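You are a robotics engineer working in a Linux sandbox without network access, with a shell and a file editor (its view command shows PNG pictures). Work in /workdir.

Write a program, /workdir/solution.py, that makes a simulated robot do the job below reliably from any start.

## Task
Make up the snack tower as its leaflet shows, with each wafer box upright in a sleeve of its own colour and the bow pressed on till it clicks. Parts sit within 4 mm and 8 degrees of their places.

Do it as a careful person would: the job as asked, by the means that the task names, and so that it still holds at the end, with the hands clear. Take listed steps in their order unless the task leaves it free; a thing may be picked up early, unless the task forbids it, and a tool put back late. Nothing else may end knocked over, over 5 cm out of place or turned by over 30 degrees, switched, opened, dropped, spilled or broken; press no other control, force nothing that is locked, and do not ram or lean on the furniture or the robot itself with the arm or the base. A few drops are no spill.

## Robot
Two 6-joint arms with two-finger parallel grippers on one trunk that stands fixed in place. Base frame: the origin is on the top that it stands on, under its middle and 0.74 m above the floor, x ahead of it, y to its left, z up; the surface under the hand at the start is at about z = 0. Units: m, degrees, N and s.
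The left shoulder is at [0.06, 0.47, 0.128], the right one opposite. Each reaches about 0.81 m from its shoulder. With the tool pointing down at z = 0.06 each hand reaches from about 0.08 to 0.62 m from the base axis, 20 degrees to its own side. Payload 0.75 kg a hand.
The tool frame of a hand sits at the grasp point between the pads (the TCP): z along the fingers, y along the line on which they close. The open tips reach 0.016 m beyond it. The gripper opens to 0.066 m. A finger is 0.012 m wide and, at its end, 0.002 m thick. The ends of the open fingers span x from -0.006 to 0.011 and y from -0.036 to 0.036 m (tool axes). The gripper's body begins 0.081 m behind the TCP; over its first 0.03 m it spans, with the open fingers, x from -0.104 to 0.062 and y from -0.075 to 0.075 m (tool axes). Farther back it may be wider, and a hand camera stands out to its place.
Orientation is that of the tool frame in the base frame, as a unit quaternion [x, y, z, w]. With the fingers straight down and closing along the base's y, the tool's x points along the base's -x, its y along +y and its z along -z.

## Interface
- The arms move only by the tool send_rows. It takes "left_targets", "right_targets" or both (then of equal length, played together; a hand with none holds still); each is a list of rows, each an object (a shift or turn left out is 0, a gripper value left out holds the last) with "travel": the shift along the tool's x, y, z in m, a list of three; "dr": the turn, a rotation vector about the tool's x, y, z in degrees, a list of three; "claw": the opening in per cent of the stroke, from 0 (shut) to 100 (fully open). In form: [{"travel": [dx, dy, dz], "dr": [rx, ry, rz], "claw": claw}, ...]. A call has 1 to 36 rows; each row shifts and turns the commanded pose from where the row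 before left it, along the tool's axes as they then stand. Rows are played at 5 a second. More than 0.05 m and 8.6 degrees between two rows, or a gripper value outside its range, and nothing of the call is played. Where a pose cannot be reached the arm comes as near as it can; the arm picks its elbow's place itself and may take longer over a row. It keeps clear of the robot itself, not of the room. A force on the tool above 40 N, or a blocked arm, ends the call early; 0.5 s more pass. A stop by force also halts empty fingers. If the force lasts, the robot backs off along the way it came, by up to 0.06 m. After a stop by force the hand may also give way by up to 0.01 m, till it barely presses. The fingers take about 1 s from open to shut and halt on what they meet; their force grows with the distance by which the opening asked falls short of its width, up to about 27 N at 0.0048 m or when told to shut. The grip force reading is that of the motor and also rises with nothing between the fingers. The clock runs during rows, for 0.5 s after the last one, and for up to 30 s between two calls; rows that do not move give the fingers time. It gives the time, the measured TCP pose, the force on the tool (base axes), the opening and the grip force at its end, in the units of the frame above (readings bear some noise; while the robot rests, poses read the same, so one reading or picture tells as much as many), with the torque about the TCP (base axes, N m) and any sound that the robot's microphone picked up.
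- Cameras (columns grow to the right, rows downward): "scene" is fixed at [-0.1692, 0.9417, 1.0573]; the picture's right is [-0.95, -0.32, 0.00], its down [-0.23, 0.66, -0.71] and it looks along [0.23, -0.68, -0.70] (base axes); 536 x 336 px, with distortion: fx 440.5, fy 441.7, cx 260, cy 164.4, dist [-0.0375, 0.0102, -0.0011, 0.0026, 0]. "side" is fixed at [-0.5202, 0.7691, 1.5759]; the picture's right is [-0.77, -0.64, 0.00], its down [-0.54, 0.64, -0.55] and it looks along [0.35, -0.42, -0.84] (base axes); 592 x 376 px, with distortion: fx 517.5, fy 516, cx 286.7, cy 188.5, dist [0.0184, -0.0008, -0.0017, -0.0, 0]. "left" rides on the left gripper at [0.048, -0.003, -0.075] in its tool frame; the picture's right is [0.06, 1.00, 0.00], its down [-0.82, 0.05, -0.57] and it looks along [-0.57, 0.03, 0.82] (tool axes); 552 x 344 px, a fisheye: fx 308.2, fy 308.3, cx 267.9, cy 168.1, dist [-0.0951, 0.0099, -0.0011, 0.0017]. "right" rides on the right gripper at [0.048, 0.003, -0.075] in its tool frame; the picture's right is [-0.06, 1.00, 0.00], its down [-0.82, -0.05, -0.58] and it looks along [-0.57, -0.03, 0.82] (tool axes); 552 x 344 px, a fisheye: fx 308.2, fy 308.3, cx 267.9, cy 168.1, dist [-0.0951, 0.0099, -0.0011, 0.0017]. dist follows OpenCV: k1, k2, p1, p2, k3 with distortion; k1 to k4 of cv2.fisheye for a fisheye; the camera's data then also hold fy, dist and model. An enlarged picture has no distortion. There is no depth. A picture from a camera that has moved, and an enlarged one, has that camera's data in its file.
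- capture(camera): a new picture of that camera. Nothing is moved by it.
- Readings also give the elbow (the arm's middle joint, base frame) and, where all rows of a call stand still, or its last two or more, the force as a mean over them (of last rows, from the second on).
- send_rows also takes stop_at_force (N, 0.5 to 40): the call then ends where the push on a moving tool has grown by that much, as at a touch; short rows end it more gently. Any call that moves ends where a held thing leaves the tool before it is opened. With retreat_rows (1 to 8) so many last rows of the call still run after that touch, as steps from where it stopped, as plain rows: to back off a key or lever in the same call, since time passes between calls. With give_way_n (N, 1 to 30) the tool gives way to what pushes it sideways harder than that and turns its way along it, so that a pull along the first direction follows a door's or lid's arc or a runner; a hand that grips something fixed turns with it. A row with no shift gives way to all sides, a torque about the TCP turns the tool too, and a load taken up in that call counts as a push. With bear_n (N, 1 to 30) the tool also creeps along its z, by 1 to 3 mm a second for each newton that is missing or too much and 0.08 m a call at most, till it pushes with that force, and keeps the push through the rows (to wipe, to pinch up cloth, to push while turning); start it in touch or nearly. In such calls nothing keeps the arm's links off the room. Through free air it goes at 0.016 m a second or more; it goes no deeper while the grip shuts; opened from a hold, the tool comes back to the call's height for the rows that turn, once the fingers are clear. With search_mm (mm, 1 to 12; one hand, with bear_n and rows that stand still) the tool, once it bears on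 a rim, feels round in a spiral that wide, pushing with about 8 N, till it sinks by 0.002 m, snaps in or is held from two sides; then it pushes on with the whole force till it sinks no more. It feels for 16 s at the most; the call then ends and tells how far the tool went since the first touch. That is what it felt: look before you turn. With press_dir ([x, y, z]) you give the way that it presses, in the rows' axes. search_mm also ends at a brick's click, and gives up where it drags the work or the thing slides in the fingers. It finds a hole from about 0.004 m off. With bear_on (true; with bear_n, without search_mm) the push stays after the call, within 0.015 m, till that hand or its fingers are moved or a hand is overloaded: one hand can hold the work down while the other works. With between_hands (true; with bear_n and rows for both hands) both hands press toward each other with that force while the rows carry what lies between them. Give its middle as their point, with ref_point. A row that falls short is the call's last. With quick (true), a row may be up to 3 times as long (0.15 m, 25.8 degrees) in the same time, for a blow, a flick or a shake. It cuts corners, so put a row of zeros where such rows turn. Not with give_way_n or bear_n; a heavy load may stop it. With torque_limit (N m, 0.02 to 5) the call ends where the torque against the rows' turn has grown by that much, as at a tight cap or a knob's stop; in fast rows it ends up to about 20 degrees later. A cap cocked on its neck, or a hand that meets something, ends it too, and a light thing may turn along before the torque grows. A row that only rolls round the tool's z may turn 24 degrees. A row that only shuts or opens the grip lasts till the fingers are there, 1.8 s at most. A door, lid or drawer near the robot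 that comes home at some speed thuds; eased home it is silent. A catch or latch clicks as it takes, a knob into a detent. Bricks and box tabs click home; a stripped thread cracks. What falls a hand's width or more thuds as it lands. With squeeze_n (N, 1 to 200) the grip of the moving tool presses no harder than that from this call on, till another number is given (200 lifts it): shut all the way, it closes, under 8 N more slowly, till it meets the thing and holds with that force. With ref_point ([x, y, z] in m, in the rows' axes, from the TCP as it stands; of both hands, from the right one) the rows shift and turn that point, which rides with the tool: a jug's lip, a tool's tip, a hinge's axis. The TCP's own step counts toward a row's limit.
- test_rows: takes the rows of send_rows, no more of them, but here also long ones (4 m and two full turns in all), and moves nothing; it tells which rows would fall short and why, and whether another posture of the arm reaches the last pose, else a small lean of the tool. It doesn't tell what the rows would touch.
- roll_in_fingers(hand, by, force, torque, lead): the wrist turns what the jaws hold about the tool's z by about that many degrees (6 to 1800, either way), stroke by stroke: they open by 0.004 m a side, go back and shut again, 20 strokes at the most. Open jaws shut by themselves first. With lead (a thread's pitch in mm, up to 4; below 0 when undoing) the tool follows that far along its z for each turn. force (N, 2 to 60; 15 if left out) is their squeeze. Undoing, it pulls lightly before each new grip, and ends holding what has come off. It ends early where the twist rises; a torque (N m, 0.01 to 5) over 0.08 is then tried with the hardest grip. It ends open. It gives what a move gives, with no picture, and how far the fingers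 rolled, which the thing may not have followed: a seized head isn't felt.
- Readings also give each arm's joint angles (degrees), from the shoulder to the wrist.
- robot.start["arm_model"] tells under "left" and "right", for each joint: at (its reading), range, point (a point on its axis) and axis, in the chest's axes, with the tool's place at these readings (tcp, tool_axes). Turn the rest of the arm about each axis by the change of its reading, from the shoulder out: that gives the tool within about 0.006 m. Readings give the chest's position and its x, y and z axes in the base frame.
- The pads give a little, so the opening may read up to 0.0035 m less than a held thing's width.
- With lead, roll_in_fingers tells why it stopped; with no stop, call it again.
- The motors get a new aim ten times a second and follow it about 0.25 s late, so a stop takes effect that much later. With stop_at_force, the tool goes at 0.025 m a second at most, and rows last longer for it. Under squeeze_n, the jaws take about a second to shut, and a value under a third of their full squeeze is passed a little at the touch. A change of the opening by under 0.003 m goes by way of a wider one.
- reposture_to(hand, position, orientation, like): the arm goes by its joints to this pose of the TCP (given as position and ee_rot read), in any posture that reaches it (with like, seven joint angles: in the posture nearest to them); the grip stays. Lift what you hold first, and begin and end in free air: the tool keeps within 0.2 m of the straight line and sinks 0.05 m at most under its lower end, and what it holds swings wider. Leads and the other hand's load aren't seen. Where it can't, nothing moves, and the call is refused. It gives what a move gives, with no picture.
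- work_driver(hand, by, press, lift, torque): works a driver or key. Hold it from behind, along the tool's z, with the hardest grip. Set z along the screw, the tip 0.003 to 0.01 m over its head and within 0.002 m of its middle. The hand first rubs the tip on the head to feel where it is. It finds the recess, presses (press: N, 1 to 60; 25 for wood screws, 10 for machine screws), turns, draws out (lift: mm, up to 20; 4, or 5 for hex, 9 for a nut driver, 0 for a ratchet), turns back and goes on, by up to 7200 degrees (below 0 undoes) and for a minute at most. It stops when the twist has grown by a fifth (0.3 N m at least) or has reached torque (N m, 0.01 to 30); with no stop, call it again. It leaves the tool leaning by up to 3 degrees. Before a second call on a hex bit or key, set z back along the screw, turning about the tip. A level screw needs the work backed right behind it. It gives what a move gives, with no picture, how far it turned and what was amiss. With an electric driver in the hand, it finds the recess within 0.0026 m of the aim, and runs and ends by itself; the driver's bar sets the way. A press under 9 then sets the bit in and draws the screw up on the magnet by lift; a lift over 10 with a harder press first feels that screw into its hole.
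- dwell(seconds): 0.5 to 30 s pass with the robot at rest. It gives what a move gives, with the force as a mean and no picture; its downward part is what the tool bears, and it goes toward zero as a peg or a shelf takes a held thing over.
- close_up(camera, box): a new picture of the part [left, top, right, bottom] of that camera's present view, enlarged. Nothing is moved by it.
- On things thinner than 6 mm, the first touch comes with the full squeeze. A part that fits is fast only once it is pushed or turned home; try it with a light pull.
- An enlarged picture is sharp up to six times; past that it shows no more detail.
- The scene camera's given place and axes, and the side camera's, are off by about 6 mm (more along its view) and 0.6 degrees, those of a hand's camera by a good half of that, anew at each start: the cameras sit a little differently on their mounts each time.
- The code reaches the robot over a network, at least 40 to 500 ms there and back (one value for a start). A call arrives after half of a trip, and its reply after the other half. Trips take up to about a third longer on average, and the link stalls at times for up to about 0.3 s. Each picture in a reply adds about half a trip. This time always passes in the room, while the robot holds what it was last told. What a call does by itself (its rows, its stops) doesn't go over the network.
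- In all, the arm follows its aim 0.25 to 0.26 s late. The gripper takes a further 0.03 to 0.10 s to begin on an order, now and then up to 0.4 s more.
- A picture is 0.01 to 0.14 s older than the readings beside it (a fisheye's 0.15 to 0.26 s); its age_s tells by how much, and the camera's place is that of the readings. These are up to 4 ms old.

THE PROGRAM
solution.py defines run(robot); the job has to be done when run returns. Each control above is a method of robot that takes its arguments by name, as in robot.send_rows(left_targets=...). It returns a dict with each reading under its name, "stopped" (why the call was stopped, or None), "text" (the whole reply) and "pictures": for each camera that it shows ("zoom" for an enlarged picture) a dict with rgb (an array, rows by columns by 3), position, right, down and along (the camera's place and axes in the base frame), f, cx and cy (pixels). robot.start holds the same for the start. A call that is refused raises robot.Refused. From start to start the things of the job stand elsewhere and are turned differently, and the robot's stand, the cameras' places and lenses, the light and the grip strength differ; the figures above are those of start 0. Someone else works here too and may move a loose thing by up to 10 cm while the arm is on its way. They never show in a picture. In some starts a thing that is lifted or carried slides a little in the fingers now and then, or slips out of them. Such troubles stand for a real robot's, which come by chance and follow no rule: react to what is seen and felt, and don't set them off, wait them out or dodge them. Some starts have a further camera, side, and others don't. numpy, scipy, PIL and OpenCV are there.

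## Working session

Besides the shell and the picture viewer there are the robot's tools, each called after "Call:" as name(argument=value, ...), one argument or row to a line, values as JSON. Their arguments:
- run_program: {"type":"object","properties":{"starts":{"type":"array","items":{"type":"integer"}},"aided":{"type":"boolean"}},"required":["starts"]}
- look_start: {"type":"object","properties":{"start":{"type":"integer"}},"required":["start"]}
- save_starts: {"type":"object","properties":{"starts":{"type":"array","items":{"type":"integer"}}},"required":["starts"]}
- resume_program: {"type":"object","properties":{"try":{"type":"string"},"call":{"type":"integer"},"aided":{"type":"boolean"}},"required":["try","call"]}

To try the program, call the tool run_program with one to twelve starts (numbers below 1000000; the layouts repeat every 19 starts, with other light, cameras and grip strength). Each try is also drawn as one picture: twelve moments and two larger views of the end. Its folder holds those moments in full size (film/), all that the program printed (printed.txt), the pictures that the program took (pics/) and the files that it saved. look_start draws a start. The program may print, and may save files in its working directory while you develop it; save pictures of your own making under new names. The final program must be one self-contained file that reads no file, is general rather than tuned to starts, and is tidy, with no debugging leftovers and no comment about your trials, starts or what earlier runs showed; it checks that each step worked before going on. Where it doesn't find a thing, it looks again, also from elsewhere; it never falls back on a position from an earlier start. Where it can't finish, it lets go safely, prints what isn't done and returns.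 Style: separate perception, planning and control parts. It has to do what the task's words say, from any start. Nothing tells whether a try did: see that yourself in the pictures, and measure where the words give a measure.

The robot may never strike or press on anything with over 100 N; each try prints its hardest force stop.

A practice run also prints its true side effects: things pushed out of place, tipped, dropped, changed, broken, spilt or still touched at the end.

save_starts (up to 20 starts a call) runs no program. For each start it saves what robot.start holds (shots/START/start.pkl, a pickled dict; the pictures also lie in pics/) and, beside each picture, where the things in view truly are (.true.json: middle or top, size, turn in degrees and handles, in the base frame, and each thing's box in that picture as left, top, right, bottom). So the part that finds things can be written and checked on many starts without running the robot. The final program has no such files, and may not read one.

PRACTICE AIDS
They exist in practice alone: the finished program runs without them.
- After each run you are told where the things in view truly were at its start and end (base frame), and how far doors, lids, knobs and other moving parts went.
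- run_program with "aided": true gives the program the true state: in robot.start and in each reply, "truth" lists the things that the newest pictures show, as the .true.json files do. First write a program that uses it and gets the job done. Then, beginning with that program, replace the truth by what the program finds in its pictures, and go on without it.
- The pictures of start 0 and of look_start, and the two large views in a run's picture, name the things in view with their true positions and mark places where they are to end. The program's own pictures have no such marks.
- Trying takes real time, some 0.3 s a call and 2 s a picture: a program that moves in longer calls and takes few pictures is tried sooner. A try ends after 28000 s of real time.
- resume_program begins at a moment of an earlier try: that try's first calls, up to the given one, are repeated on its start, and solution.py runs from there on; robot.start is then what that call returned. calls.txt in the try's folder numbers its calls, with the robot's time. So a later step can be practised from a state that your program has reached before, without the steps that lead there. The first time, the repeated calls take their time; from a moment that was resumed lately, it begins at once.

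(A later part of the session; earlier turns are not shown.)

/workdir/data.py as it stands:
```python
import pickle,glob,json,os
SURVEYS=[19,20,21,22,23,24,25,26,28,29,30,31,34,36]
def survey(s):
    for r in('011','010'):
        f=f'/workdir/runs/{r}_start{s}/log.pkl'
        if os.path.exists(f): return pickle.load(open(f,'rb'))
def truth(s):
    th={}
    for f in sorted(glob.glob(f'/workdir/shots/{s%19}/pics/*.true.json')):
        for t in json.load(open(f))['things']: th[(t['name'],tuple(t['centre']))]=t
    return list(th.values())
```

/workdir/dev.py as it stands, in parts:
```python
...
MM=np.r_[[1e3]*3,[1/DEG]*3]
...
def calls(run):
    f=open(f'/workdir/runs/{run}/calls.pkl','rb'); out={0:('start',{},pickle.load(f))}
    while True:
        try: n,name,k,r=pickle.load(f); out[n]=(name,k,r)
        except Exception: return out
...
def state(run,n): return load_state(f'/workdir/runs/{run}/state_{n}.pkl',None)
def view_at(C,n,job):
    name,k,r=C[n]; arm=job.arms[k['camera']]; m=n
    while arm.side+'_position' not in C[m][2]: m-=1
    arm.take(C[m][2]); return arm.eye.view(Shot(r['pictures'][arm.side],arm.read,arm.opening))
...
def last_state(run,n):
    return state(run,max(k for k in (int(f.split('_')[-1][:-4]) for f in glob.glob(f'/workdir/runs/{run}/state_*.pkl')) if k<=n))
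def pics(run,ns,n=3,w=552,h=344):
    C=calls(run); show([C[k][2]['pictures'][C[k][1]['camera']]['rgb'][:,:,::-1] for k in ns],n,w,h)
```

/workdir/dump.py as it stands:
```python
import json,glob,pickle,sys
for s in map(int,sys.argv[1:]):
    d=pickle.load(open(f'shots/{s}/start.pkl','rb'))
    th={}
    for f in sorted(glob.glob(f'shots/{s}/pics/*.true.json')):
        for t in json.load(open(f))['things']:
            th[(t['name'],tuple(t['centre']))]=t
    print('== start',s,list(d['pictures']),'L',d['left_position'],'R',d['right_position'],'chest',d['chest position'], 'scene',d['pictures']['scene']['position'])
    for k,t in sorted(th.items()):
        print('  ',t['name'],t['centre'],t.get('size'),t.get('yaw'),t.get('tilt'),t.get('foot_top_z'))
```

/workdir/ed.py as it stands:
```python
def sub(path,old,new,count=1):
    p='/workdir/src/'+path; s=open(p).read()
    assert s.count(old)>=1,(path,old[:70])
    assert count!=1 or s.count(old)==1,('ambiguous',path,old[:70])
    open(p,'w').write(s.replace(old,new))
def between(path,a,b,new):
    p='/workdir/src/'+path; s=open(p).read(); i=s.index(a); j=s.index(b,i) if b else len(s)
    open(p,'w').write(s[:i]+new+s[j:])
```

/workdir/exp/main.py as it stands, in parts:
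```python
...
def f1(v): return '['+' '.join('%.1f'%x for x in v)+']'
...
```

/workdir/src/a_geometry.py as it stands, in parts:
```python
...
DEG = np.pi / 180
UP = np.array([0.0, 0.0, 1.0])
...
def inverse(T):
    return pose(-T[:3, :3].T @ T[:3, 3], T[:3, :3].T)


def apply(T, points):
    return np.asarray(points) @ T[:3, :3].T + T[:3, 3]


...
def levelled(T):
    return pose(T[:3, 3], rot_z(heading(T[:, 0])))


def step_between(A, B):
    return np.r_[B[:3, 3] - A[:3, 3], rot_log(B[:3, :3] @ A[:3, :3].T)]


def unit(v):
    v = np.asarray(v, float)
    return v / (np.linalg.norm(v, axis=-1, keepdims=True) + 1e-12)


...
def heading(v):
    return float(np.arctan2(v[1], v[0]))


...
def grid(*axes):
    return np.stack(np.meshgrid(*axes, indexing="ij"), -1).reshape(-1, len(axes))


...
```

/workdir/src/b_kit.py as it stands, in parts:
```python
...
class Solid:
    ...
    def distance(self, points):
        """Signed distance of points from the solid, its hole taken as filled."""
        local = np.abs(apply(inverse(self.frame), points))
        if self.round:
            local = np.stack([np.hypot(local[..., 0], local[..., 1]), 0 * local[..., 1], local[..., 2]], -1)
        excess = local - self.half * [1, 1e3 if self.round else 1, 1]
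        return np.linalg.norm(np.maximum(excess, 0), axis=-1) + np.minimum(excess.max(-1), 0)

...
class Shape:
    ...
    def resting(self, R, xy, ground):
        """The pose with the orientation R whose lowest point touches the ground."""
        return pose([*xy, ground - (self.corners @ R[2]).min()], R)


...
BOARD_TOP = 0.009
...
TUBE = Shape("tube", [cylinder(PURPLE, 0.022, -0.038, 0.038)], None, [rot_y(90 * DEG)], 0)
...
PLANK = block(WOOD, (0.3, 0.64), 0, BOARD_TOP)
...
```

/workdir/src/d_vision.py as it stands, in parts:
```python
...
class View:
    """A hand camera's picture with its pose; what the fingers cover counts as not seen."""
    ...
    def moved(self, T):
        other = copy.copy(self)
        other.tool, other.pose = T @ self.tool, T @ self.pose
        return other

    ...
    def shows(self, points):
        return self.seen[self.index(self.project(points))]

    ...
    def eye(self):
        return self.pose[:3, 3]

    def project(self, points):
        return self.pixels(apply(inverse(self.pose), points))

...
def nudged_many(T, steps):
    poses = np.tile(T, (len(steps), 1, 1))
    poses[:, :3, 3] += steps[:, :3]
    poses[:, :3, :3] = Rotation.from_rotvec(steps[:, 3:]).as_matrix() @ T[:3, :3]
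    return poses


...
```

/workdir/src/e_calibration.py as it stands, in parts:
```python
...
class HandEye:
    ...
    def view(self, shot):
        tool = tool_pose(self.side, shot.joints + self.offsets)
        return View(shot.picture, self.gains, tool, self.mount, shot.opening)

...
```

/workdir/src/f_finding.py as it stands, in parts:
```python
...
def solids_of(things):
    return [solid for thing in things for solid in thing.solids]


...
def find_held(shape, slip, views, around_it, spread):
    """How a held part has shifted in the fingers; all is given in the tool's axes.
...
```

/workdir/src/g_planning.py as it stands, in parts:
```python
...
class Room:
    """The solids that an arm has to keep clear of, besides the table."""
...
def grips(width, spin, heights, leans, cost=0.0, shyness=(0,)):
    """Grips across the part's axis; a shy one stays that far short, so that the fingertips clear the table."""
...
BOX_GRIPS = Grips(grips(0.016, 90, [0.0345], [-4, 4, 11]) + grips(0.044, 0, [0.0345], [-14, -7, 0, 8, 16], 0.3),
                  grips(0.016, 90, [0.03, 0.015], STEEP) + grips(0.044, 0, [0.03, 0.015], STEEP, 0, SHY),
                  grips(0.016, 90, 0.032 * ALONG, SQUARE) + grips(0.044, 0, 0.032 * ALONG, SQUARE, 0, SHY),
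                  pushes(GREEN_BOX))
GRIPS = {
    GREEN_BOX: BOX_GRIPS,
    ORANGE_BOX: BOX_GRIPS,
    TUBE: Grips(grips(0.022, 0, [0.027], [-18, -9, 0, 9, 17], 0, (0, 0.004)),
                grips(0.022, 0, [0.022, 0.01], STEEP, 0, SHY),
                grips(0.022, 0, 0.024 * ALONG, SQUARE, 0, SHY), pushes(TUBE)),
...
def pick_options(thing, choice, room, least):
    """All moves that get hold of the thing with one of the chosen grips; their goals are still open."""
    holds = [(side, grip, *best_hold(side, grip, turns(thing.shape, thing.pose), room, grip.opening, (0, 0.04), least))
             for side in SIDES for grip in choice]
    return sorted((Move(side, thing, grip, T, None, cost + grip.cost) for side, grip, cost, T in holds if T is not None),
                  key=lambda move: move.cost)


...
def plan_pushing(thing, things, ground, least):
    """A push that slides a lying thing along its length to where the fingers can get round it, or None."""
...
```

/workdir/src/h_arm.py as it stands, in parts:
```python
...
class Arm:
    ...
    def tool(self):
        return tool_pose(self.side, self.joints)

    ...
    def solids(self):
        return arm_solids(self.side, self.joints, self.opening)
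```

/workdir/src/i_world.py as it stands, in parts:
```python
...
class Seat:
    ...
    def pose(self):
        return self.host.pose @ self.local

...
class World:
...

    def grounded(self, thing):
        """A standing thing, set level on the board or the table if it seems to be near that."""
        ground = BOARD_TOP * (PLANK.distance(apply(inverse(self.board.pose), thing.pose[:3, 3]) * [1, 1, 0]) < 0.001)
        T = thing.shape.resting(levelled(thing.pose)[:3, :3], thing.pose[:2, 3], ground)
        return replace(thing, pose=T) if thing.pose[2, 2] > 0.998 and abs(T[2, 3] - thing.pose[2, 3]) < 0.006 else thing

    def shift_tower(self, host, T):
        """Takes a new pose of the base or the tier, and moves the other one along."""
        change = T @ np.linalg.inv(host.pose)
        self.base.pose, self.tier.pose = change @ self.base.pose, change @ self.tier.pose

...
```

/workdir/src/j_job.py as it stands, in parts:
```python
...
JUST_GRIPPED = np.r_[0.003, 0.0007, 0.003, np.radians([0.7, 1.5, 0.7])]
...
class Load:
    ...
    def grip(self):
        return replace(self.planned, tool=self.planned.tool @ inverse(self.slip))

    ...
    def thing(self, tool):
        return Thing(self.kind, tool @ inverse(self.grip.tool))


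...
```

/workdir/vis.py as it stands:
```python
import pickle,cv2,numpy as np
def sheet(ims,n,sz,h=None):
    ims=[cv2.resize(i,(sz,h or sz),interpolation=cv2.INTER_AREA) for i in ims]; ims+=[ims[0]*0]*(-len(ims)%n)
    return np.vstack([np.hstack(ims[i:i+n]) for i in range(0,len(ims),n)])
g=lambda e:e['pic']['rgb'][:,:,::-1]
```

View /workdir/v/m.png

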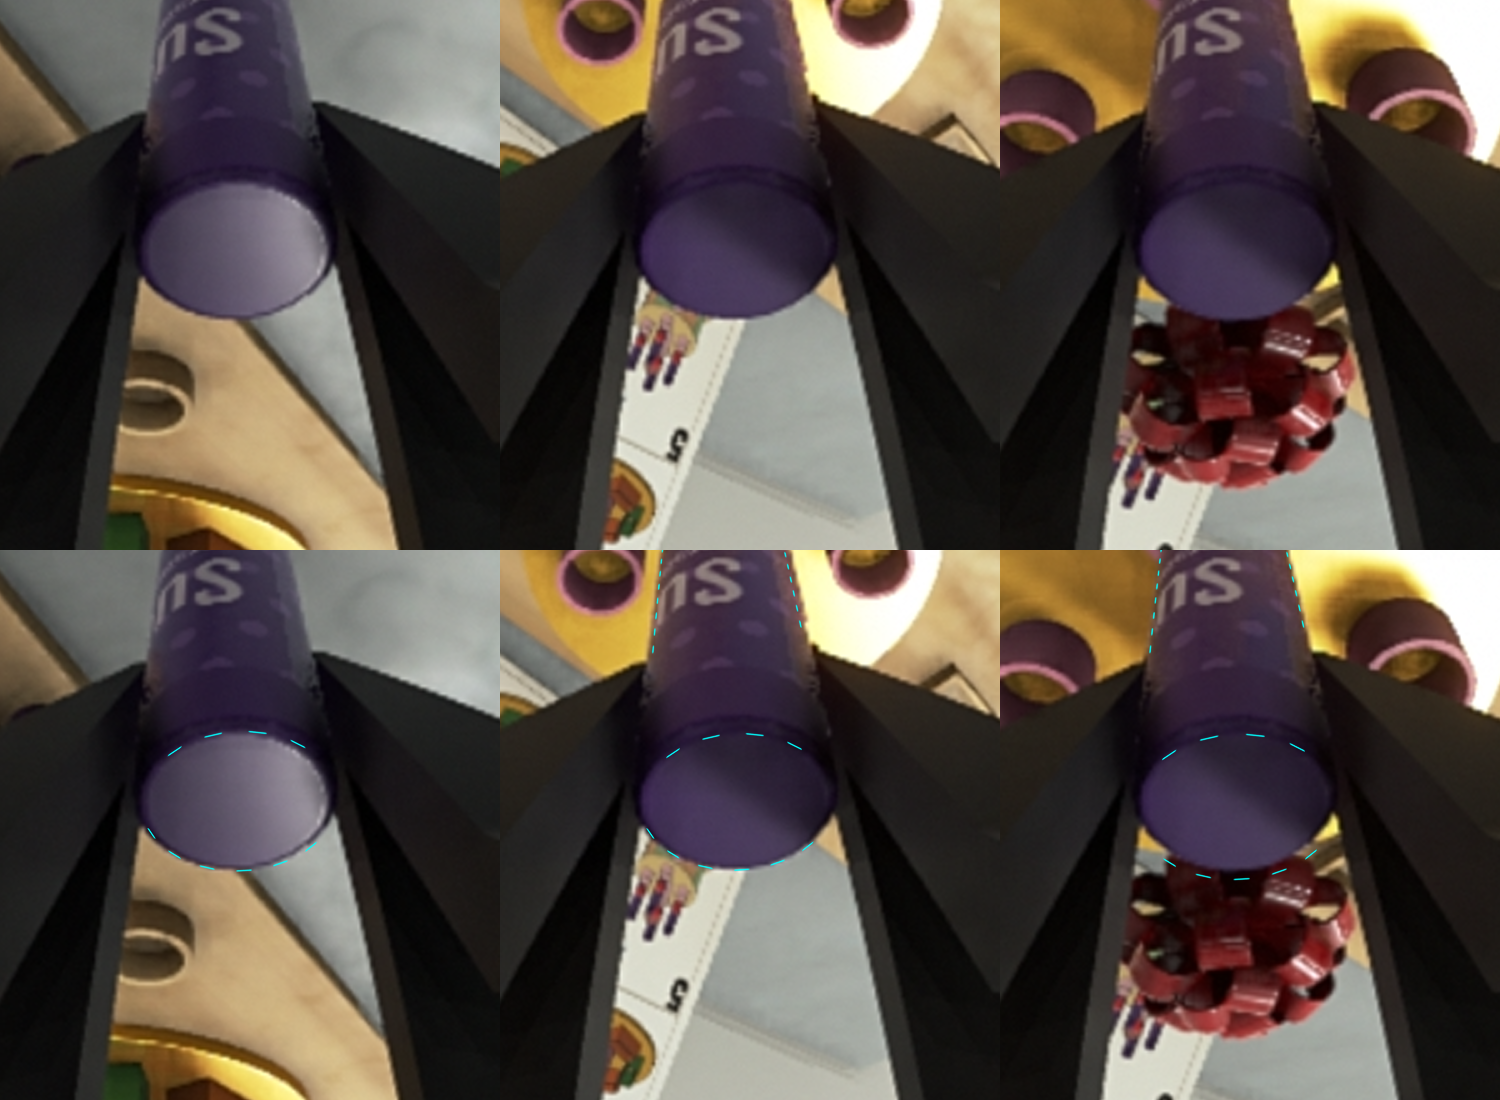

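```bash
cd /workdir; export OMP_NUM_THREADS=1 OPENBLAS_NUM_THREADS=1; cat > mk_held.py <<'E'
from dev import *
import re
out=[]
for f in sorted(glob.glob('runs/01[6-9]*/log.txt')+glob.glob('runs/02*/log.txt')):
    run=f.split('/')[1]; cur=None; items=[]
    for l in open(f):
        m=re.search(r'#(\d+) .*==== (\w+) (\w\w)\[.*?\](L?) w(\d+) lean(-?\d+).* (seat|ground)',l)
        if m: cur=dict(run=run,n=int(m[1]),side=m[2],kind=m[3],lying=m[4],w=int(m[5]),lean=int(m[6]),to=m[7],g=[]); items.append(cur)
        m=re.search(r'#(\d+) .*find_held q([\d.]+) n(\d+) \[(.*?)\]',l)
        if m and cur: cur['g'].append((int(m[1]),float(m[2]),int(m[3]),np.array(m[4].split(),float)))
    items=[i for i in items if i['kind']=='tu' and len(i['g'])>1]
    if not items: continue
    C=calls(run); job=last_state(run,items[0]['n'])
    for i in items:
        arm=job.arms[i['side']]; shots=[]
        for n,q,k,st in i['g']:
            if C[n][0]=='capture' and C[n][1]['camera']==i['side']:
                v=view_at(C,n,job); shots.append((n,q,k,st,v.picture,arm.opening))
        i['shots']=shots; i['gains']=arm.eye.gains; i['mount']=arm.eye.mount; del i['g']; out.append(i)
pickle.dump(out,open('held.pkl','wb')); print(len(out))
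E
python3 mk_held.py
cat > t_track.py <<'E'
from dev import *
def skin(shape):
    fine=[]
    s=shape.solids[0]; a,z=grid(np.arange(0,2*np.pi,.0008/.011),np.arange(-.037,.0375,.0008)).T
    N=np.c_[np.cos(a),np.sin(a),0*a]; return apply(s.frame,N*.011+np.outer(z,UP)),N@s.frame[:3,:3].T
def detail(v):
    L=np.log(v.lab[...,0]+8); return np.tanh((cv2.GaussianBlur(L,(0,0),1)-cv2.GaussianBlur(L,(0,0),4))/.05)
def sample(img,px): return cv2.remap(img,np.float32(px[...,0]),np.float32(px[...,1]),cv2.INTER_LINEAR)
def track(shape,slip,ref,view,start):
    P,N=skin(shape); Q=apply(slip,P); k=((N@slip[:3,:3].T*unit(ref.eye-Q)).sum(1)>.2)&ref.shows(Q); P=P[k][::2]
    if len(P)<20: return start,0,0,0
    a=sample(detail(ref),ref.project(apply(slip,P))[None])[0]; a=unit(a-a.mean()); D=detail(view)
    def score(poses):
        b=sample(D,view.project(P@poses[:,:3,:3].transpose(0,2,1)+poses[:,None,:3,3])); return unit(b-b.mean(1,keepdims=True))@a
    rnd=np.random.default_rng(0); T=start; s0=score(T[None])[0]
    for sc in np.geomspace(1,.05,10):
        st=rnd.normal(size=(150,6))*np.array([.003,0,.004,0,3*DEG,0])*sc; st[0]=0
        ps=nudged_many(T,st); s=score(ps); T=ps[s.argmax()]
    return T,s0,s.max(),len(P)
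for i in pickle.load(open('held.pkl','rb')):
    if i['lying']: continue
    g=grips(.022,0,[.027],[i['lean']])[0]; shape=TUBE.moved(inverse(g.tool))
    V=[View(s[4],i['gains'],np.eye(4),i['mount'],s[5]) for s in i['shots']]
    f=find_held(shape,np.eye(4),V[:1],[],JUST_GRIPPED); T=f.pose; foot=apply(inverse(g.tool),UP*-.038)
    print(i['run'],i['n'],'lean',i['lean'],'q%.2f'%f.quality,f1(step_between(np.eye(4),T)[[0,2,4]]*MM[[0,2,4]]))
    for v,s in zip(V[1:],i['shots'][1:]):
        t=time.time(); T,s0,s1,n=track(shape,f.pose,V[0],v,T)
        print('     ncc %.2f %.2f n%d'%(s0,s1,n),f1(step_between(f.pose,T)[[0,2,4]]*MM[[0,2,4]]),'foot',f1(g.tool[:3,:3]@(apply(T,foot)-apply(f.pose,foot))*1e3),' edge',f1((s[3]-i['shots'][0][3])[[0,2,4]]))
E
python3 t_track.py
```

```text
31
016_start42 307 lean 0 q0.57 [-0.6 -0.0 -1.0]
     ncc 0.83 0.87 n856 [-0.2 0.4 -0.2] foot [0.4 -0.0 -0.4]  edge [-1.2 1.0 0.7]
     ncc 0.80 0.81 n856 [-0.3 0.6 -0.4] foot [0.8 -0.0 -0.7]  edge [-1.1 0.8 0.7]
     ncc 0.43 0.44 n856 [-0.4 1.2 -0.9] foot [1.5 -0.0 -1.3]  edge [-0.8 0.7 1.0]
016_start42 337 lean 0 q0.65 [-0.3 0.6 -0.3]
     ncc 0.87 0.90 n875 [0.4 -1.0 -0.5] foot [0.1 0.0 1.0]  edge [-1.4 1.6 0.7]
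     ncc 0.73 0.73 n875 [0.6 -1.2 -0.7] foot [0.3 -0.0 1.1]  edge [-1.1 1.3 0.9]
     ncc 0.07 0.37 n875 [-3.4 -5.5 -3.4] foot [7.6 -0.0 5.4]  edge [-0.4 1.1 1.0]
016_start43 412 lean -9 q0.48 [-3.2 -0.5 0.0]
     ncc 0.92 0.92 n1157 [-0.2 0.5 0.1] foot [0.1 0.0 -0.5]  edge [0.4 -0.5 -0.2]
     ncc 0.86 0.87 n1157 [-0.8 1.9 0.5] foot [0.4 0.0 -1.8]  edge [0.1 -0.1 0.0]
     ncc 0.48 0.50 n1157 [-2.0 4.5 1.8] foot [0.5 0.0 -4.0]  edge [-4.0 5.1 -1.5]
016_start43 439 lean 9 q0.50 [-2.4 1.6 1.8]
     ncc 0.21 0.64 n199 [-1.4 2.8 -8.4] foot [11.2 -0.0 -3.3]  edge [-0.3 0.4 0.2]
     ncc 0.59 0.71 n199 [-0.8 1.5 -10.1] foot [13.0 -0.0 -1.7]  edge [0.0 0.1 1.0]
     ncc 0.69 0.76 n199 [-0.3 0.6 -5.1] foot [6.5 -0.0 -1.0]  edge [0.5 -2.0 -13.7]
016_start50 325 lean 0 q0.59 [-2.8 -1.9 0.8]
     ncc 0.95 0.95 n1065 [-0.1 0.0 0.1] foot [-0.0 0.0 -0.0]  edge [0.8 -1.0 -0.3]
     ncc 0.82 0.82 n1065 [0.3 -0.4 -0.5] foot [0.2 -0.0 0.4]  edge [1.2 -1.4 -0.1]
     ncc 0.19 0.26 n1065 [-8.0 0.9 -2.4] foot [10.9 0.0 -1.0]  edge [-0.8 0.9 0.8]
016_start56 369 lean 9 q0.57 [0.3 -3.6 -0.0]
     ncc 0.79 0.86 n159 [-0.9 1.5 -0.3] foot [1.0 0.0 -1.6]  edge [0.2 -0.5 0.2]
     ncc 0.51 0.76 n159 [-5.6 2.1 -6.6] foot [13.4 0.0 -3.0]  edge [0.5 -0.9 0.5]
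     ncc 0.52 0.88 n159 [-2.4 5.5 1.1] foot [0.1 0.0 -5.7]  edge [-1.5 1.5 -0.2]
016_start56 443 lean 9 q0.59 [0.7 -2.0 -0.4]
     ncc 0.55 0.75 n104 [-3.8 3.1 -2.8] foot [6.6 -0.0 -3.8]  edge [0.0 -0.2 0.0]
     ncc 0.66 0.69 n104 [-0.6 1.0 -1.1] foot [1.8 -0.0 -1.2]  edge [0.2 -0.4 0.2]
     ncc 0.75 0.80 n104 [-0.6 1.3 -0.3] foot [0.7 -0.0 -1.4]  edge [0.2 -0.3 -0.2]
018_start42 337 lean 0 q0.60 [-2.6 0.5 0.6]
     ncc 0.90 0.90 n970 [-0.3 0.7 -0.1] foot [0.4 0.0 -0.7]  edge [-0.6 0.6 0.3]
     ncc 0.49 0.49 n970 [-0.1 0.4 -0.3] foot [0.4 0.0 -0.5]  edge [1.0 -0.9 0.9]
     ncc 0.20 0.23 n970 [-2.6 1.2 3.9] foot [-2.2 0.0 -0.7]  edge [1.5 -1.5 0.8]
018_start42 365 lean -9 q0.53 [-1.3 -0.3 0.7]
     ncc 0.92 0.92 n1173 [0.1 -0.2 -0.2] foot [0.1 -0.0 0.2]  edge [-2.0 2.0 1.5]
     ncc 0.71 0.72 n1173 [0.1 0.0 -0.5] foot [0.5 -0.0 -0.1]  edge [-1.5 1.3 2.4]
     ncc 0.10 0.15 n1173 [-9.6 7.1 4.8] foot [4.6 -0.0 -4.9]  edge [-0.3 0.0 0.1]
018_start42 453 lean 0 q0.56 [-1.2 -1.2 -0.2]
     ncc 0.66 0.84 n871 [-0.5 2.1 0.6] foot [-0.2 0.0 -2.1]  edge [-0.7 2.4 0.5]
     ncc 0.78 0.82 n871 [0.1 0.8 -0.0] foot [-0.1 0.0 -0.8]  edge [-0.2 1.9 1.0]
     ncc 0.04 0.22 n871 [4.0 -6.3 -3.9] foot [0.8 0.0 6.2]  edge [-0.5 4.5 1.3]
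018_start42 691 lean 9 q0.42 [-0.6 6.1 1.2]
     ncc 0.54 0.57 n142 [-1.8 4.8 -0.1] foot [1.2 -0.0 -5.0]  edge [-0.4 0.3 -0.1]
     ncc 0.61 0.61 n142 [-2.9 7.6 0.3] foot [1.3 0.0 -7.9]  edge [-0.2 0.0 -0.1]
     ncc 0.57 0.63 n142 [-5.5 14.6 0.7] foot [2.2 0.0 -15.2]  edge [-0.5 -0.1 -0.5]
     ncc 0.53 0.64 n142 [-2.8 8.6 -0.5] foot [2.0 0.0 -9.0]  edge [0.5 -0.6 -2.6]
020_start40 407 lean -9 q0.78 [-0.4 -1.6 -0.1]
     ncc 0.95 0.95 n1133 [0.3 -0.6 -0.3] foot [0.0 0.0 0.5]  edge [-0.7 1.0 0.4]
     ncc 0.89 0.90 n1133 [-0.2 0.4 0.2] foot [0.0 0.0 -0.3]  edge [1.2 -3.0 -0.6]
020_start40 474 lean 9 q0.63 [0.6 -2.6 -0.4]
     ncc 0.70 0.84 n124 [-0.6 0.5 -1.1] foot [1.8 0.0 -0.6]  edge [-0.1 0.0 -0.2]
     ncc 0.73 0.76 n124 [-1.1 1.9 -1.5] foot [2.7 0.0 -2.2]  edge [0.0 -0.2 0.0]
     ncc 0.20 0.80 n124 [-1.4 3.6 -2.1] foot [3.4 0.0 -3.9]  edge [0.8 -0.6 0.8]
020_start40 505 lean 17 q0.56 [0.8 -1.1 0.6]
     ncc 0.00 0.00 n0 [0.0 0.0 0.0] foot [0.0 0.0 0.0]  edge [0.1 -0.3 -0.3]
     ncc 0.00 0.00 n0 [0.0 0.0 0.0] foot [0.0 0.0 0.0]  edge [0.1 -0.2 -0.2]
     ncc 0.00 0.00 n0 [0.0 0.0 0.0] foot [0.0 0.0 0.0]  edge [0.2 -0.4 0.1]
020_start40 532 lean 17 q0.43 [-2.2 2.8 1.8]
     ncc 0.00 0.00 n0 [0.0 0.0 0.0] foot [0.0 0.0 0.0]  edge [-0.7 0.8 0.1]
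     ncc 0.00 0.00 n0 [0.0 0.0 0.0] foot [0.0 0.0 0.0]  edge [-0.7 0.9 0.2]
     ncc 0.00 0.00 n0 [0.0 0.0 0.0] foot [0.0 0.0 0.0]  edge [-0.6 0.8 1.1]
020_start40 560 lean 0 q0.74 [-0.2 -2.7 -0.3]
     ncc 0.97 0.97 n885 [0.0 -0.0 -0.1] foot [0.1 0.0 0.0]  edge [-0.1 0.1 0.1]
020_start40 580 lean 17 q0.38 [1.3 -0.6 -0.3]
     ncc 0.00 0.00 n0 [0.0 0.0 0.0] foot [0.0 0.0 0.0]  edge [0.1 0.0 0.3]
     ncc 0.00 0.00 n0 [0.0 0.0 0.0] foot [0.0 0.0 0.0]  edge [0.1 -0.2 0.1]
     ncc 0.00 0.00 n0 [0.0 0.0 0.0] foot [0.0 0.0 0.0]  edge [-0.4 0.1 -3.5]
     ncc 0.00 0.00 n0 [0.0 0.0 0.0] foot [0.0 0.0 0.0]  edge [0.3 -0.8 -4.1]
     ncc 0.00 0.00 n0 [0.0 0.0 0.0] foot [0.0 0.0 0.0]  edge [0.3 -1.0 -4.4]
     ncc 0.00 0.00 n0 [0.0 0.0 0.0] foot [0.0 0.0 0.0]  edge [-0.3 -2.3 -17.9]
     ncc 0.00 0.00 n0 [0.0 0.0 0.0] foot [0.0 0.0 0.0]  edge [-0.2 -2.7 -18.3]
     ncc 0.00 0.00 n0 [0.0 0.0 0.0] foot [0.0 0.0 0.0]  edge [-1.5 -2.1 -18.3]
020_start52 316 lean 0 q0.66 [-1.5 -0.2 0.6]
     ncc 0.94 0.94 n983 [0.0 -0.1 -0.1] foot [0.1 -0.0 0.1]  edge [-0.1 0.0 0.0]
     ncc 0.82 0.82 n983 [0.2 -0.7 -0.0] foot [-0.2 -0.0 0.7]  edge [0.2 -0.3 0.8]
     ncc 0.00 0.37 n983 [-5.4 -2.9 -3.2] foot [9.3 -0.0 2.8]  edge [0.9 -0.8 0.7]
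020_start52 351 lean 9 q0.47 [-0.8 -0.9 -0.8]
     ncc 0.33 0.64 n177 [0.4 0.1 0.5] foot [-1.0 -0.0 0.0]  edge [-0.7 2.8 1.0]
     ncc 0.30 0.52 n177 [-3.0 -0.8 1.2] foot [1.7 0.0 0.4]  edge [-0.1 2.1 0.8]
     ncc 0.43 0.51 n177 [-9.6 -2.1 -2.2] foot [12.5 0.0 0.5]  edge [1.4 0.3 0.6]
020_start52 378 lean 9 q0.60 [-0.6 -0.1 -0.1]
     ncc 0.58 0.66 n218 [-1.8 3.5 0.5] foot [0.6 0.0 -3.7]  edge [-1.8 1.9 0.6]
     ncc 0.72 0.72 n218 [-2.3 4.7 0.7] foot [0.6 0.0 -4.9]  edge [-1.8 2.1 1.3]
     ncc 0.58 0.59 n218 [-2.8 5.7 0.9] foot [0.7 0.0 -5.9]  edge [-2.9 3.5 2.3]
020_start54 502 lean 0 q0.68 [-1.3 -0.4 0.7]
     ncc 0.90 0.92 n1009 [-0.0 -0.3 -0.0] foot [0.1 -0.0 0.3]  edge [0.0 -0.1 -0.1]
     ncc 0.88 0.90 n1009 [0.3 -0.7 -0.5] foot [0.3 -0.0 0.7]  edge [0.3 -0.5 0.7]
     ncc 0.38 0.40 n1009 [1.1 -2.9 -0.3] foot [-0.8 -0.0 2.9]  edge [0.2 -0.3 0.8]
020_start54 537 lean 9 q0.65 [0.2 -2.1 -0.5]
     ncc 0.75 0.79 n253 [-1.3 2.3 0.9] foot [-0.2 -0.0 -2.4]  edge [-0.2 0.1 -0.1]
     ncc 0.76 0.76 n253 [-0.9 1.6 0.6] foot [-0.1 -0.0 -1.7]  edge [-0.1 0.0 0.0]
     ncc 0.89 0.89 n253 [-1.3 2.7 0.6] foot [0.1 -0.0 -2.8]  edge [0.7 -0.9 1.7]
020_start54 565 lean 9 q0.59 [-1.0 -0.7 -0.6]
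     ncc 0.70 0.74 n277 [-0.8 1.3 0.2] foot [0.4 -0.0 -1.4]  edge [0.7 -1.1 -0.2]
     ncc 0.68 0.69 n277 [-0.5 0.6 0.2] foot [0.2 -0.0 -0.7]  edge [0.8 -1.4 -0.4]
     ncc 0.76 0.76 n277 [-0.3 0.2 0.1] foot [0.2 -0.0 -0.3]  edge [0.7 -1.2 -0.2]
020_start54 618 lean -18 q0.82 [0.5 -0.5 -0.7]
     ncc 0.91 0.91 n1282 [-0.1 0.2 0.0] foot [0.1 0.0 -0.2]  edge [-1.0 1.3 0.9]
     ncc 0.62 0.63 n1282 [-0.1 0.5 -0.2] foot [0.6 0.0 -0.4]  edge [-1.3 1.5 1.7]
     ncc 0.56 0.56 n1282 [0.3 -0.4 -0.8] foot [0.6 -0.0 0.2]  edge [-1.2 1.5 1.7]
     ncc 0.32 0.35 n1282 [-0.8 1.6 1.4] foot [-0.6 -0.0 -1.2]  edge [-1.3 1.6 1.2]
     ncc 0.04 0.19 n1282 [5.6 5.9 1.2] foot [-4.9 -0.0 -7.3]  edge [-1.0 0.5 0.8]
020_start55 426 lean 0 q0.63 [-0.8 0.7 0.8]
     ncc 0.74 0.77 n973 [-0.1 -0.1 -0.0] foot [0.1 -0.0 0.1]  edge [-0.2 0.0 -0.2]
     ncc 0.76 0.77 n973 [0.2 -0.5 -0.4] foot [0.3 -0.0 0.5]  edge [0.1 -0.2 0.3]
     ncc 0.56 0.57 n973 [-0.8 1.5 0.0] foot [0.7 -0.0 -1.5]  edge [-0.5 0.5 0.4]
020_start55 455 lean 9 q0.48 [1.0 -1.8 -1.1]
     ncc 0.75 0.82 n150 [-0.9 1.6 0.1] foot [0.6 0.0 -1.7]  edge [-0.2 0.1 -0.1]
     ncc 0.65 0.71 n150 [-3.2 7.2 1.0] foot [0.8 -0.0 -7.6]  edge [-0.1 -0.1 -0.2]
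     ncc 0.87 0.88 n150 [-2.5 5.6 0.6] foot [1.0 -0.0 -5.9]  edge [0.0 -0.1 0.1]
020_start55 483 lean -9 q0.51 [-1.4 0.9 0.7]
     ncc 0.82 0.82 n1186 [-0.0 -0.2 -0.1] foot [0.1 0.0 0.1]  edge [0.8 -1.0 -0.6]
     ncc 0.74 0.74 n1186 [0.2 -0.6 -0.4] foot [0.2 0.0 0.5]  edge [0.6 -0.8 -0.2]
     ncc 0.03 0.15 n1186 [3.4 2.6 -1.9] foot [-0.6 -0.0 -3.2]  edge [0.5 -0.7 -0.3]
020_start55 549 lean -9 q0.75 [-0.6 -1.2 -0.0]
     ncc 0.87 0.87 n1163 [0.1 -0.2 -0.2] foot [0.1 0.0 0.2]  edge [-0.2 0.5 0.1]
     ncc 0.58 0.58 n1163 [0.4 -0.6 -0.6] foot [0.2 -0.0 0.5]  edge [-0.4 0.7 0.4]
     ncc 0.08 0.20 n1163 [-2.6 11.7 -7.8] foot [14.2 -0.0 -10.9]  edge [-0.2 0.5 0.4]
```

```bash
cd /workdir; export OMP_NUM_THREADS=1 OPENBLAS_NUM_THREADS=1; python3 dump.py 11 | tail -18 | grep -E "wafer|board|dust|towel"; ls runs/020_start49/state*; awk -F'[# ]' '($2>=268 && $2<=440)' runs/020_start49/log.txt | grep -v take_stock | cut -c1-160; cat t_plan.py; cat > /tmp/a.py <<'E'
exec(open('/workdir/dev.py').read())
run='020_start49'; C=calls(run)
ns=[n for n in range(268,276) if C[n][0]=='capture']; print(ns)
pics(run,ns[-2:],2)
E
python3 /tmp/a.py
```

```text
   tower kit board [0.309, -0.035, 0.011] [0.64, 0.3, 0.021] -90.0 0 [0.0, 0.021]
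   wafer box [0.09, 0.171, 0.048] [0.044, 0.016, 0.095] -21.0 0 [0.0, 0.095]
   wafer box [0.178, 0.358, 0.02] [0.044, 0.016, 0.095] -10.0 76 [0.0, 0.039]
   wafer box [0.194, 0.423, 0.008] [0.044, 0.016, 0.095] 165.0 90 [0.0, 0.016]
   wafer box [0.37, 0.271, 0.057] [0.044, 0.016, 0.095] -114.0 0 [0.009, 0.104]
   wafer box [0.427, 0.058, 0.057] [0.044, 0.016, 0.095] -124.0 0 [0.009, 0.104]
   wafer box [0.501, 0.278, 0.048] [0.044, 0.016, 0.095] 71.0 0 [0.0, 0.095]
   yellow duster [0.365, 0.435, 0.014] None None None None
runs/020_start49/state_128.pkl
runs/020_start49/state_155.pkl
runs/020_start49/state_196.pkl
runs/020_start49/state_220.pkl
runs/020_start49/state_245.pkl
runs/020_start49/state_274.pkl
runs/020_start49/state_315.pkl
runs/020_start49/state_355.pkl
runs/020_start49/state_395.pkl
runs/020_start49/state_436.pkl
runs/020_start49/state_66.pkl
runs/020_start49/state_93.pkl
#270 t501 c68 lower left -0.9 drift [-0.2 0.0] F[-0.3 -2.6 8.1]
#271 t501 c68 find_held q0.60 n13 [0.9 0.1 1.7 -0.4 0.4 0.1] from [1.0 0.0 1.7 -0.4 0.5 0.1]
#274 t505 c69 sight_host q0.69 n170 [0.1 0.2 0.2 -0.4 -0.1 0.0]
#274 t505 c69 check_seated q0.69 n26 miss [-0.6 0.3 -1.4] 
#274 t505 c79 PRINT Trying again: no way is found to bring a green box to its place. 
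#315 t612 c95 review_tower q0.50 n2833 0.83 0.84 0.74 0.97 0.82
#315 t612 c99 confirm gr[191.7 425.6 5.1]L True q0.71 n247 [-0.1 1.1 -1.7 -0.5 -0.7 0.0]
#315 t612 c105 PRINT Trying again: no way is found to bring a green box to its place. 
#355 t717 c121 review_tower q0.51 n2876 0.96 0.88 0.94 0.88 0.82
#355 t717 c126 confirm gr[191.6 426.7 3.4]L True q0.69 n161 [1.8 -0.8 0.5 -0.3 -0.2 -0.2]
#355 t717 c128 confirm tu[82.8 -269.7 38.0] True q0.71 n167 [-0.9 1.3 -1.6 0.0 0.2 0.1]
#355 t717 c131 PRINT Trying again: no way is found to bring a green box to its place. 
#395 t816 c148 review_tower q0.57 n2992 0.90 0.87 0.78 0.89 0.79
#395 t816 c172 PRINT Trying again: no way is found to bring a green box to its place. 
#436 t935 c190 review_tower q0.53 n2672 0.93 0.81 0.78 0.95 0.82
#436 t935 c195 confirm gr[193.3 426.8 6.3]L True q0.66 n213 [-0.7 -1.2 -0.3 1.4 0.3 -0.8]
#436 t935 c197 confirm tu[83.2 -268.7 38.0] True q0.59 n176 [-0.4 -1.4 -0.7 0.0 0.1 -0.0]
#436 t935 c216 PRINT Trying again: no way is found to bring a green box to its place. 
#440 t969 c216 END 101111000000
"""usage: t_plan.py MODE seeds...   MODE t = truth layout with noise, r = random; R suffix = also routes"""
exec(open('/workdir/dev.py').read())
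def make(seed,mode):
    rng=np.random.default_rng(seed); T=truth(seed); job=state('016_start42',337); w=job.world=World()
    by=lambda n:[t for t in T if n in t['name']]
    off=rng.uniform(-.012,.012,2)
    xy=lambda t:np.array(t['centre'][:2])+off
    b=xy(by('board')[0]) if by('board') else np.array([.309,.015])+off
    w.board=Thing(BOARD,pose([*b,0]))
    lf=by('leaflet'); w.leaflet=Thing(LEAFLET,pose([*((xy(lf[0]) if lf else b+[.27,0])-[.096,0]),0]))
    ground=lambda p:BOARD_TOP*bool(np.all(np.abs(p-b)<[.15,.32]))
    w.base.pose=pose([*xy(by('base')[0]),BOARD_TOP],rot_z(by('base')[0]['yaw']*DEG if mode=='t' else rng.uniform(0,7)))
    def put(S,p,yaw,rest=0,flip=False):
        R=S.rests[rest]; R=R if rest==0 else rot_z(-heading(R[:,2]))@R
        return Thing(S,S.resting(rot_z(yaw+np.pi*flip)@R,p,ground(p)),inspected=True)
    cols=list(rng.permutation(6)); cloth=[xy(t) for t in by('duster')+by('cloth')]
    t=by('tier')[0]; w.loose=[put(TIER,xy(t),t['yaw']*DEG)]
    items=[]
    for k,t in enumerate(by('wafer')):
        ly=t['tilt']>30; items.append(((GREEN_BOX,ORANGE_BOX)[cols[k%6]%2],xy(t),(t['yaw']+90)*DEG,0 if not ly else 2 if t['centre'][2]>.021 else 1))
    for t in by('tube'): items.append((TUBE,xy(t),(t['yaw']+90)*DEG,int(t['tilt']>30)))
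    items.append((BOW,xy(by('bow')[0]),0,0))
    for S,p,yaw,rest in items:
        if mode=='r' and rng.random()<.6:
            for _ in range(300):
                r=int(rng.choice([0,0,0,1,1,2][:6 if 'box' in S.name else 4 if S is TUBE else 3])); p2=rng.uniform([0,.1],[.6,.43]) if S is not TUBE else rng.uniform([0,-.44],[.4,-.1])
                th=put(S,p2,rng.uniform(0,7),r); P=apply(th.pose,np.r_[S.corners,S.points])
                others=w.things+[put(*i) for i in items if i[1] is not p]
                sol=[s for s in solids_of(others) if s.half[1]<.3 and not(s.colour==WOOD and s.wall)]+ROBOT_STAND
                if distance_from(sol,P).min()>.025 and distance_from([s for s in w.board.solids if s.wall],P).min()>.002 and len({ground(q[:2]) for q in P})==1 and all(norm(p2-c)>.1 for c in cloth): p,yaw,rest=p2,heading(th.pose[:,2] if r else th.pose[:,0]),r; break
        w.loose.append(put(S,p+rng.normal(size=2)*.001,yaw,rest,rest and rng.random()<.5))
    def fake(colour,points,views):
        ok=(points[:,0]<.63)&(np.abs(points[:,1])<.53)&(distance_from(ROBOT_STAND,points+UP*.005)>0)&(distance_from(solids_of(w.loose+[w.base,w.leaflet]),points+UP*.005)>.004)
        for c in cloth: ok&=np.abs(points[:,:2]-c).max(1)>.06
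        return ok*2.-1
    globals()['votes']=fake
    w.ground=level_ground([],w.board,[t for t in w.loose if not t.lying])
    for side,a in job.arms.items(): a.read=joints_for(side,pose([.25,.45*SIDES[side],.3],pointing_down()))-a.eye.offsets; a.opening=STROKE; a.load=None
    job.parked=set(SIDES); job.unsure=[]
    return job
def follow(a,path,free=True): a.read=path[-1]-a.eye.offsets
Arm.follow=follow; Arm.set_fingers=lambda a,o,**k:setattr(a,'opening',o or cur[0].grip.width); Arm.look=lambda a:None
Arm.settle=lambda a,goal,*x,**k:a.follow([joints_for(a.side,goal)])
def lower(a,h,*x,**k): a.follow([joints_for(a.side,shifted(a.tool,UP*(h-a.tool[2,3])))]); a.sounds.add('snap'); return 0.
Arm.lower=lower; Job.gauge=lambda *a:None; Job.check_seated=lambda j,a,s,l:j.world.accept(s,s.host.pose@l)
confirm=lambda t,*a:t; Job.inspect=lambda j,t:None; cur=[None]
def sight(j,arm,seat):
    if seat.shape in(TIER,BOW):
        held=arm.load.thing(arm.tool); P=apply(held.pose,held.shape.corners)
        g=j.views_of(j.other(arm),[P[P[:,2]<P[:,2].min()+.026],apply(seat.host.pose,seat.host.shape.points[::2])],(.17,.21,.25,.29),(18,28,38)); next(g); next(g)
Job.sight=sight
if __name__=='__main__':
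  mode=sys.argv[1]
  for seed in map(int,sys.argv[2:]):
    job=make(seed,mode[0]); w=job.world; out=[]; t0=time.time()
    try:
        for k in range(30):
            if not w.open_seats: break
            m,seat=job.next_move(w.open_seats); cur[0]=m
            out.append('%s%s%s%.1f'%(m.thing.shape.name[:2],m.side[0].upper(),'=' if seat else 'P' if not m.grip.width else '_' if m.goal[2,2]<.5 else '^' if m.thing.lying else '>',m.cost))
            if 'R' in mode: job.carry_out(m,seat)
            else:
                w.loose.remove(m.thing)
                w.accept(seat,m.goal) if seat else w.loose.append(Thing(m.thing.shape,m.goal,True))
        else: out.append('LOOP')
        if 'R' in mode:
            for a in job.arms.values(): job.park(a)
    except Trouble as e:
        out.append('FAIL %s '%e+' '.join('%s%s%s'%(t.shape.name[:2],f1(t.middle*1e3),'L%.0f'%(heading(t.pose[:,2])/DEG) if t.lying else '') for t in w.loose if t.shape in[s.shape for s in w.open_seats]))
    print(seed,'%.0fs'%(time.time()-t0),' '.join(o for o in out if '=' not in o or float(o.split('=')[1])>3),flush=True)
[271, 274]
```

View /workdir/v/m.png

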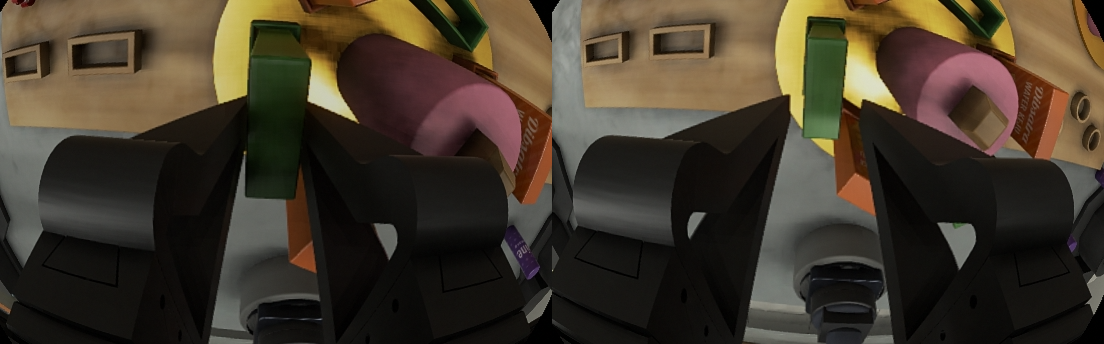

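```bash
cd /workdir; export OMP_NUM_THREADS=1 OPENBLAS_NUM_THREADS=1; python3 - <<'E'
from ed import *
between('i_world.py','    def grounded(self, thing):','    def shift_tower(','''    def grounded(self, thing):
        """The thing set on the board or the table, if it seems to be near that."""
        ground = BOARD_TOP * (PLANK.distance(apply(inverse(self.board.pose), thing.pose[:3, 3]) * [1, 1, 0]) < 0.001)
        T = levelled(thing.pose) if thing.pose[2, 2] > 0.998 else thing.pose
        T = thing.shape.resting(T[:3, :3], T[:2, 3], ground)
        return replace(thing, pose=T) if -0.006 < T[2, 3] - thing.pose[2, 3] < 0.008 else thing

''')
E
sed -n '/def grounded/,/def sight_host/p' src/i_world.py
cat > /tmp/a.py <<'E'
exec(open('/workdir/dev.py').read())
for n in (274,315,355,395,436):
    job=state('020_start49',n); w=job.world; w.loose=[w.grounded(t) for t in w.loose]; th=[t for t in w.loose if t.lying][0]
    print(n,f1(th.middle*1e3),heading(th.pose[:,2])/DEG,th.pose[2,:3],'board',f1(w.board.pose[:3,3]*1e3))
    for least in (0,-.003):
        P=pick_options(th,GRIPS[th.shape].pushing,Room(solids_of(w.things)),least)
        print('  ',least,[len(pick_options(th,g,Room(solids_of(w.things)),least)) for g in (BOX_GRIPS.standing,BOX_GRIPS.laying)],len(P),[(round(p.cost,1),round(p.grip.tool[2,3],3)) for p in P[:12]])
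        m=plan_pushing(th,w.things,w.ground,least); print('   push',m and f1(m.goal[:3,3]*1e3))
E
python3 /tmp/a.py
```

```text
    def grounded(self, thing):
        """The thing set on the board or the table, if it seems to be near that."""
        ground = BOARD_TOP * (PLANK.distance(apply(inverse(self.board.pose), thing.pose[:3, 3]) * [1, 1, 0]) < 0.001)
        T = levelled(thing.pose) if thing.pose[2, 2] > 0.998 else thing.pose
        T = thing.shape.resting(T[:3, :3], T[:2, 3], ground)
        return replace(thing, pose=T) if -0.006 < T[2, 3] - thing.pose[2, 3] < 0.008 else thing

    def shift_tower(self, host, T):
        """Takes a new pose of the base or the tier, and moves the other one along."""
        change = T @ np.linalg.inv(host.pose)
        self.base.pose, self.tier.pose = change @ self.base.pose, change @ self.tier.pose

    def sight_host(self, host, view, hidden_by=()):
274 [191.7 425.6 8.2] 75.39778373417187 [-1.  0. -0.] board [310.5 -33.7 -0.0]
   0 [0, 0] 11 [(np.float64(1.1), np.float64(-0.074)), (np.float64(1.2), np.float64(0.074)), (np.float64(1.3), np.float64(-0.074)), (np.float64(1.3), np.float64(-0.074)), (np.float64(1.3), np.float64(0.074)), (np.float64(1.5), np.float64(0.074)), (np.float64(1.5), np.float64(-0.074)), (np.float64(1.6), np.float64(-0.074)), (np.float64(1.6), np.float64(0.074)), (np.float64(1.9), np.float64(0.074)), (np.float64(2.2), np.float64(-0.074))]
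   push [171.5 348.2 8.2]
   -0.003 [0, 0] 12 [(np.float64(1.1), np.float64(-0.074)), (np.float64(1.2), np.float64(0.074)), (np.float64(1.3), np.float64(-0.074)), (np.float64(1.3), np.float64(-0.074)), (np.float64(1.3), np.float64(0.074)), (np.float64(1.5), np.float64(0.074)), (np.float64(1.5), np.float64(-0.074)), (np.float64(1.6), np.float64(-0.074)), (np.float64(1.6), np.float64(0.074)), (np.float64(1.9), np.float64(0.074)), (np.float64(2.2), np.float64(-0.074)), (np.float64(2.8), np.float64(-0.074))]
   push [171.5 348.2 8.2]
315 [191.6 426.7 8.6] 75.44236846751656 [-1.   -0.01 -0.01] board [310.8 -34.1 -0.1]
   0 [0, 0] 12 [(np.float64(0.9), np.float64(-0.074)), (np.float64(1.1), np.float64(-0.074)), (np.float64(1.2), np.float64(0.074)), (np.float64(1.3), np.float64(-0.074)), (np.float64(1.3), np.float64(0.074)), (np.float64(1.4), np.float64(-0.074)), (np.float64(1.6), np.float64(-0.074)), (np.float64(1.6), np.float64(0.074)), (np.float64(1.8), np.float64(0.074)), (np.float64(1.9), np.float64(-0.074)), (np.float64(1.9), np.float64(0.074)), (np.float64(2.0), np.float64(-0.074))]
   push [171.5 349.2 8.6]
   -0.003 [0, 0] 12 [(np.float64(0.9), np.float64(-0.074)), (np.float64(1.1), np.float64(-0.074)), (np.float64(1.2), np.float64(0.074)), (np.float64(1.3), np.float64(-0.074)), (np.float64(1.3), np.float64(0.074)), (np.float64(1.4), np.float64(-0.074)), (np.float64(1.6), np.float64(-0.074)), (np.float64(1.6), np.float64(0.074)), (np.float64(1.8), np.float64(0.074)), (np.float64(1.9), np.float64(-0.074)), (np.float64(1.9), np.float64(0.074)), (np.float64(2.0), np.float64(-0.074))]
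   push [171.5 349.2 8.6]
355 [193.4 425.8 8.9] 75.22037735558652 [-1.   -0.01 -0.01] board [311.1 -33.5 -0.2]
   0 [0, 0] 12 [(np.float64(0.8), np.float64(-0.074)), (np.float64(1.0), np.float64(-0.074)), (np.float64(1.2), np.float64(0.074)), (np.float64(1.2), np.float64(-0.074)), (np.float64(1.3), np.float64(-0.074)), (np.float64(1.4), np.float64(0.074)), (np.float64(1.6), np.float64(0.074)), (np.float64(1.6), np.float64(-0.074)), (np.float64(1.8), np.float64(0.074)), (np.float64(1.8), np.float64(-0.074)), (np.float64(1.9), np.float64(0.074)), (np.float64(1.9), np.float64(-0.074))]
   push [173.0 348.5 8.9]
   -0.003 [0, 0] 12 [(np.float64(0.8), np.float64(-0.074)), (np.float64(1.0), np.float64(-0.074)), (np.float64(1.2), np.float64(0.074)), (np.float64(1.2), np.float64(-0.074)), (np.float64(1.3), np.float64(-0.074)), (np.float64(1.4), np.float64(0.074)), (np.float64(1.6), np.float64(0.074)), (np.float64(1.6), np.float64(-0.074)), (np.float64(1.8), np.float64(0.074)), (np.float64(1.8), np.float64(-0.074)), (np.float64(1.9), np.float64(0.074)), (np.float64(1.9), np.float64(-0.074))]
   push [173.0 348.5 8.9]
395 [193.3 426.8 9.6] 75.73939280731821 [-1.    0.01 -0.03] board [311.5 -33.7 -0.1]
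   0 [0, 0] 12 [(np.float64(0.6), np.float64(-0.074)), (np.float64(0.8), np.float64(-0.074)), (np.float64(0.8), np.float64(-0.074)), (np.float64(1.1), np.float64(-0.074)), (np.float64(1.4), np.float64(0.074)), (np.float64(1.5), np.float64(-0.074)), (np.float64(1.6), np.float64(0.074)), (np.float64(1.6), np.float64(0.074)), (np.float64(1.9), np.float64(0.074)), (np.float64(2.0), np.float64(-0.074)), (np.float64(2.2), np.float64(0.074)), (np.float64(2.6), np.float64(0.074))]
   push [173.6 349.3 9.6]
   -0.003 [0, 0] 12 [(np.float64(0.6), np.float64(-0.074)), (np.float64(0.8), np.float64(-0.074)), (np.float64(0.8), np.float64(-0.074)), (np.float64(1.1), np.float64(-0.074)), (np.float64(1.4), np.float64(0.074)), (np.float64(1.5), np.float64(-0.074)), (np.float64(1.6), np.float64(0.074)), (np.float64(1.6), np.float64(0.074)), (np.float64(1.9), np.float64(0.074)), (np.float64(2.0), np.float64(-0.074)), (np.float64(2.2), np.float64(0.074)), (np.float64(2.6), np.float64(0.074))]
   push [173.6 349.3 9.6]
436 [192.7 425.7 8.7] 74.99547308180102 [-1.    0.02 -0.01] board [310.1 -33.7 -0.1]
   0 [0, 0] 11 [(np.float64(0.9), np.float64(-0.074)), (np.float64(1.0), np.float64(-0.074)), (np.float64(1.1), np.float64(-0.074)), (np.float64(1.1), np.float64(0.074)), (np.float64(1.2), np.float64(0.074)), (np.float64(1.3), np.float64(0.074)), (np.float64(1.4), np.float64(-0.074)), (np.float64(1.6), np.float64(-0.074)), (np.float64(1.6), np.float64(0.074)), (np.float64(1.9), np.float64(0.074)), (np.float64(2.1), np.float64(-0.074))]
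   push [172.0 348.4 8.7]
   -0.003 [0, 0] 12 [(np.float64(0.9), np.float64(-0.074)), (np.float64(1.0), np.float64(-0.074)), (np.float64(1.1), np.float64(-0.074)), (np.float64(1.1), np.float64(0.074)), (np.float64(1.2), np.float64(0.074)), (np.float64(1.3), np.float64(0.074)), (np.float64(1.4), np.float64(-0.074)), (np.float64(1.6), np.float64(-0.074)), (np.float64(1.6), np.float64(0.074)), (np.float64(1.9), np.float64(0.074)), (np.float64(2.1), np.float64(-0.074)), (np.float64(3.4), np.float64(-0.074))]
   push [172.0 348.4 8.7]
```

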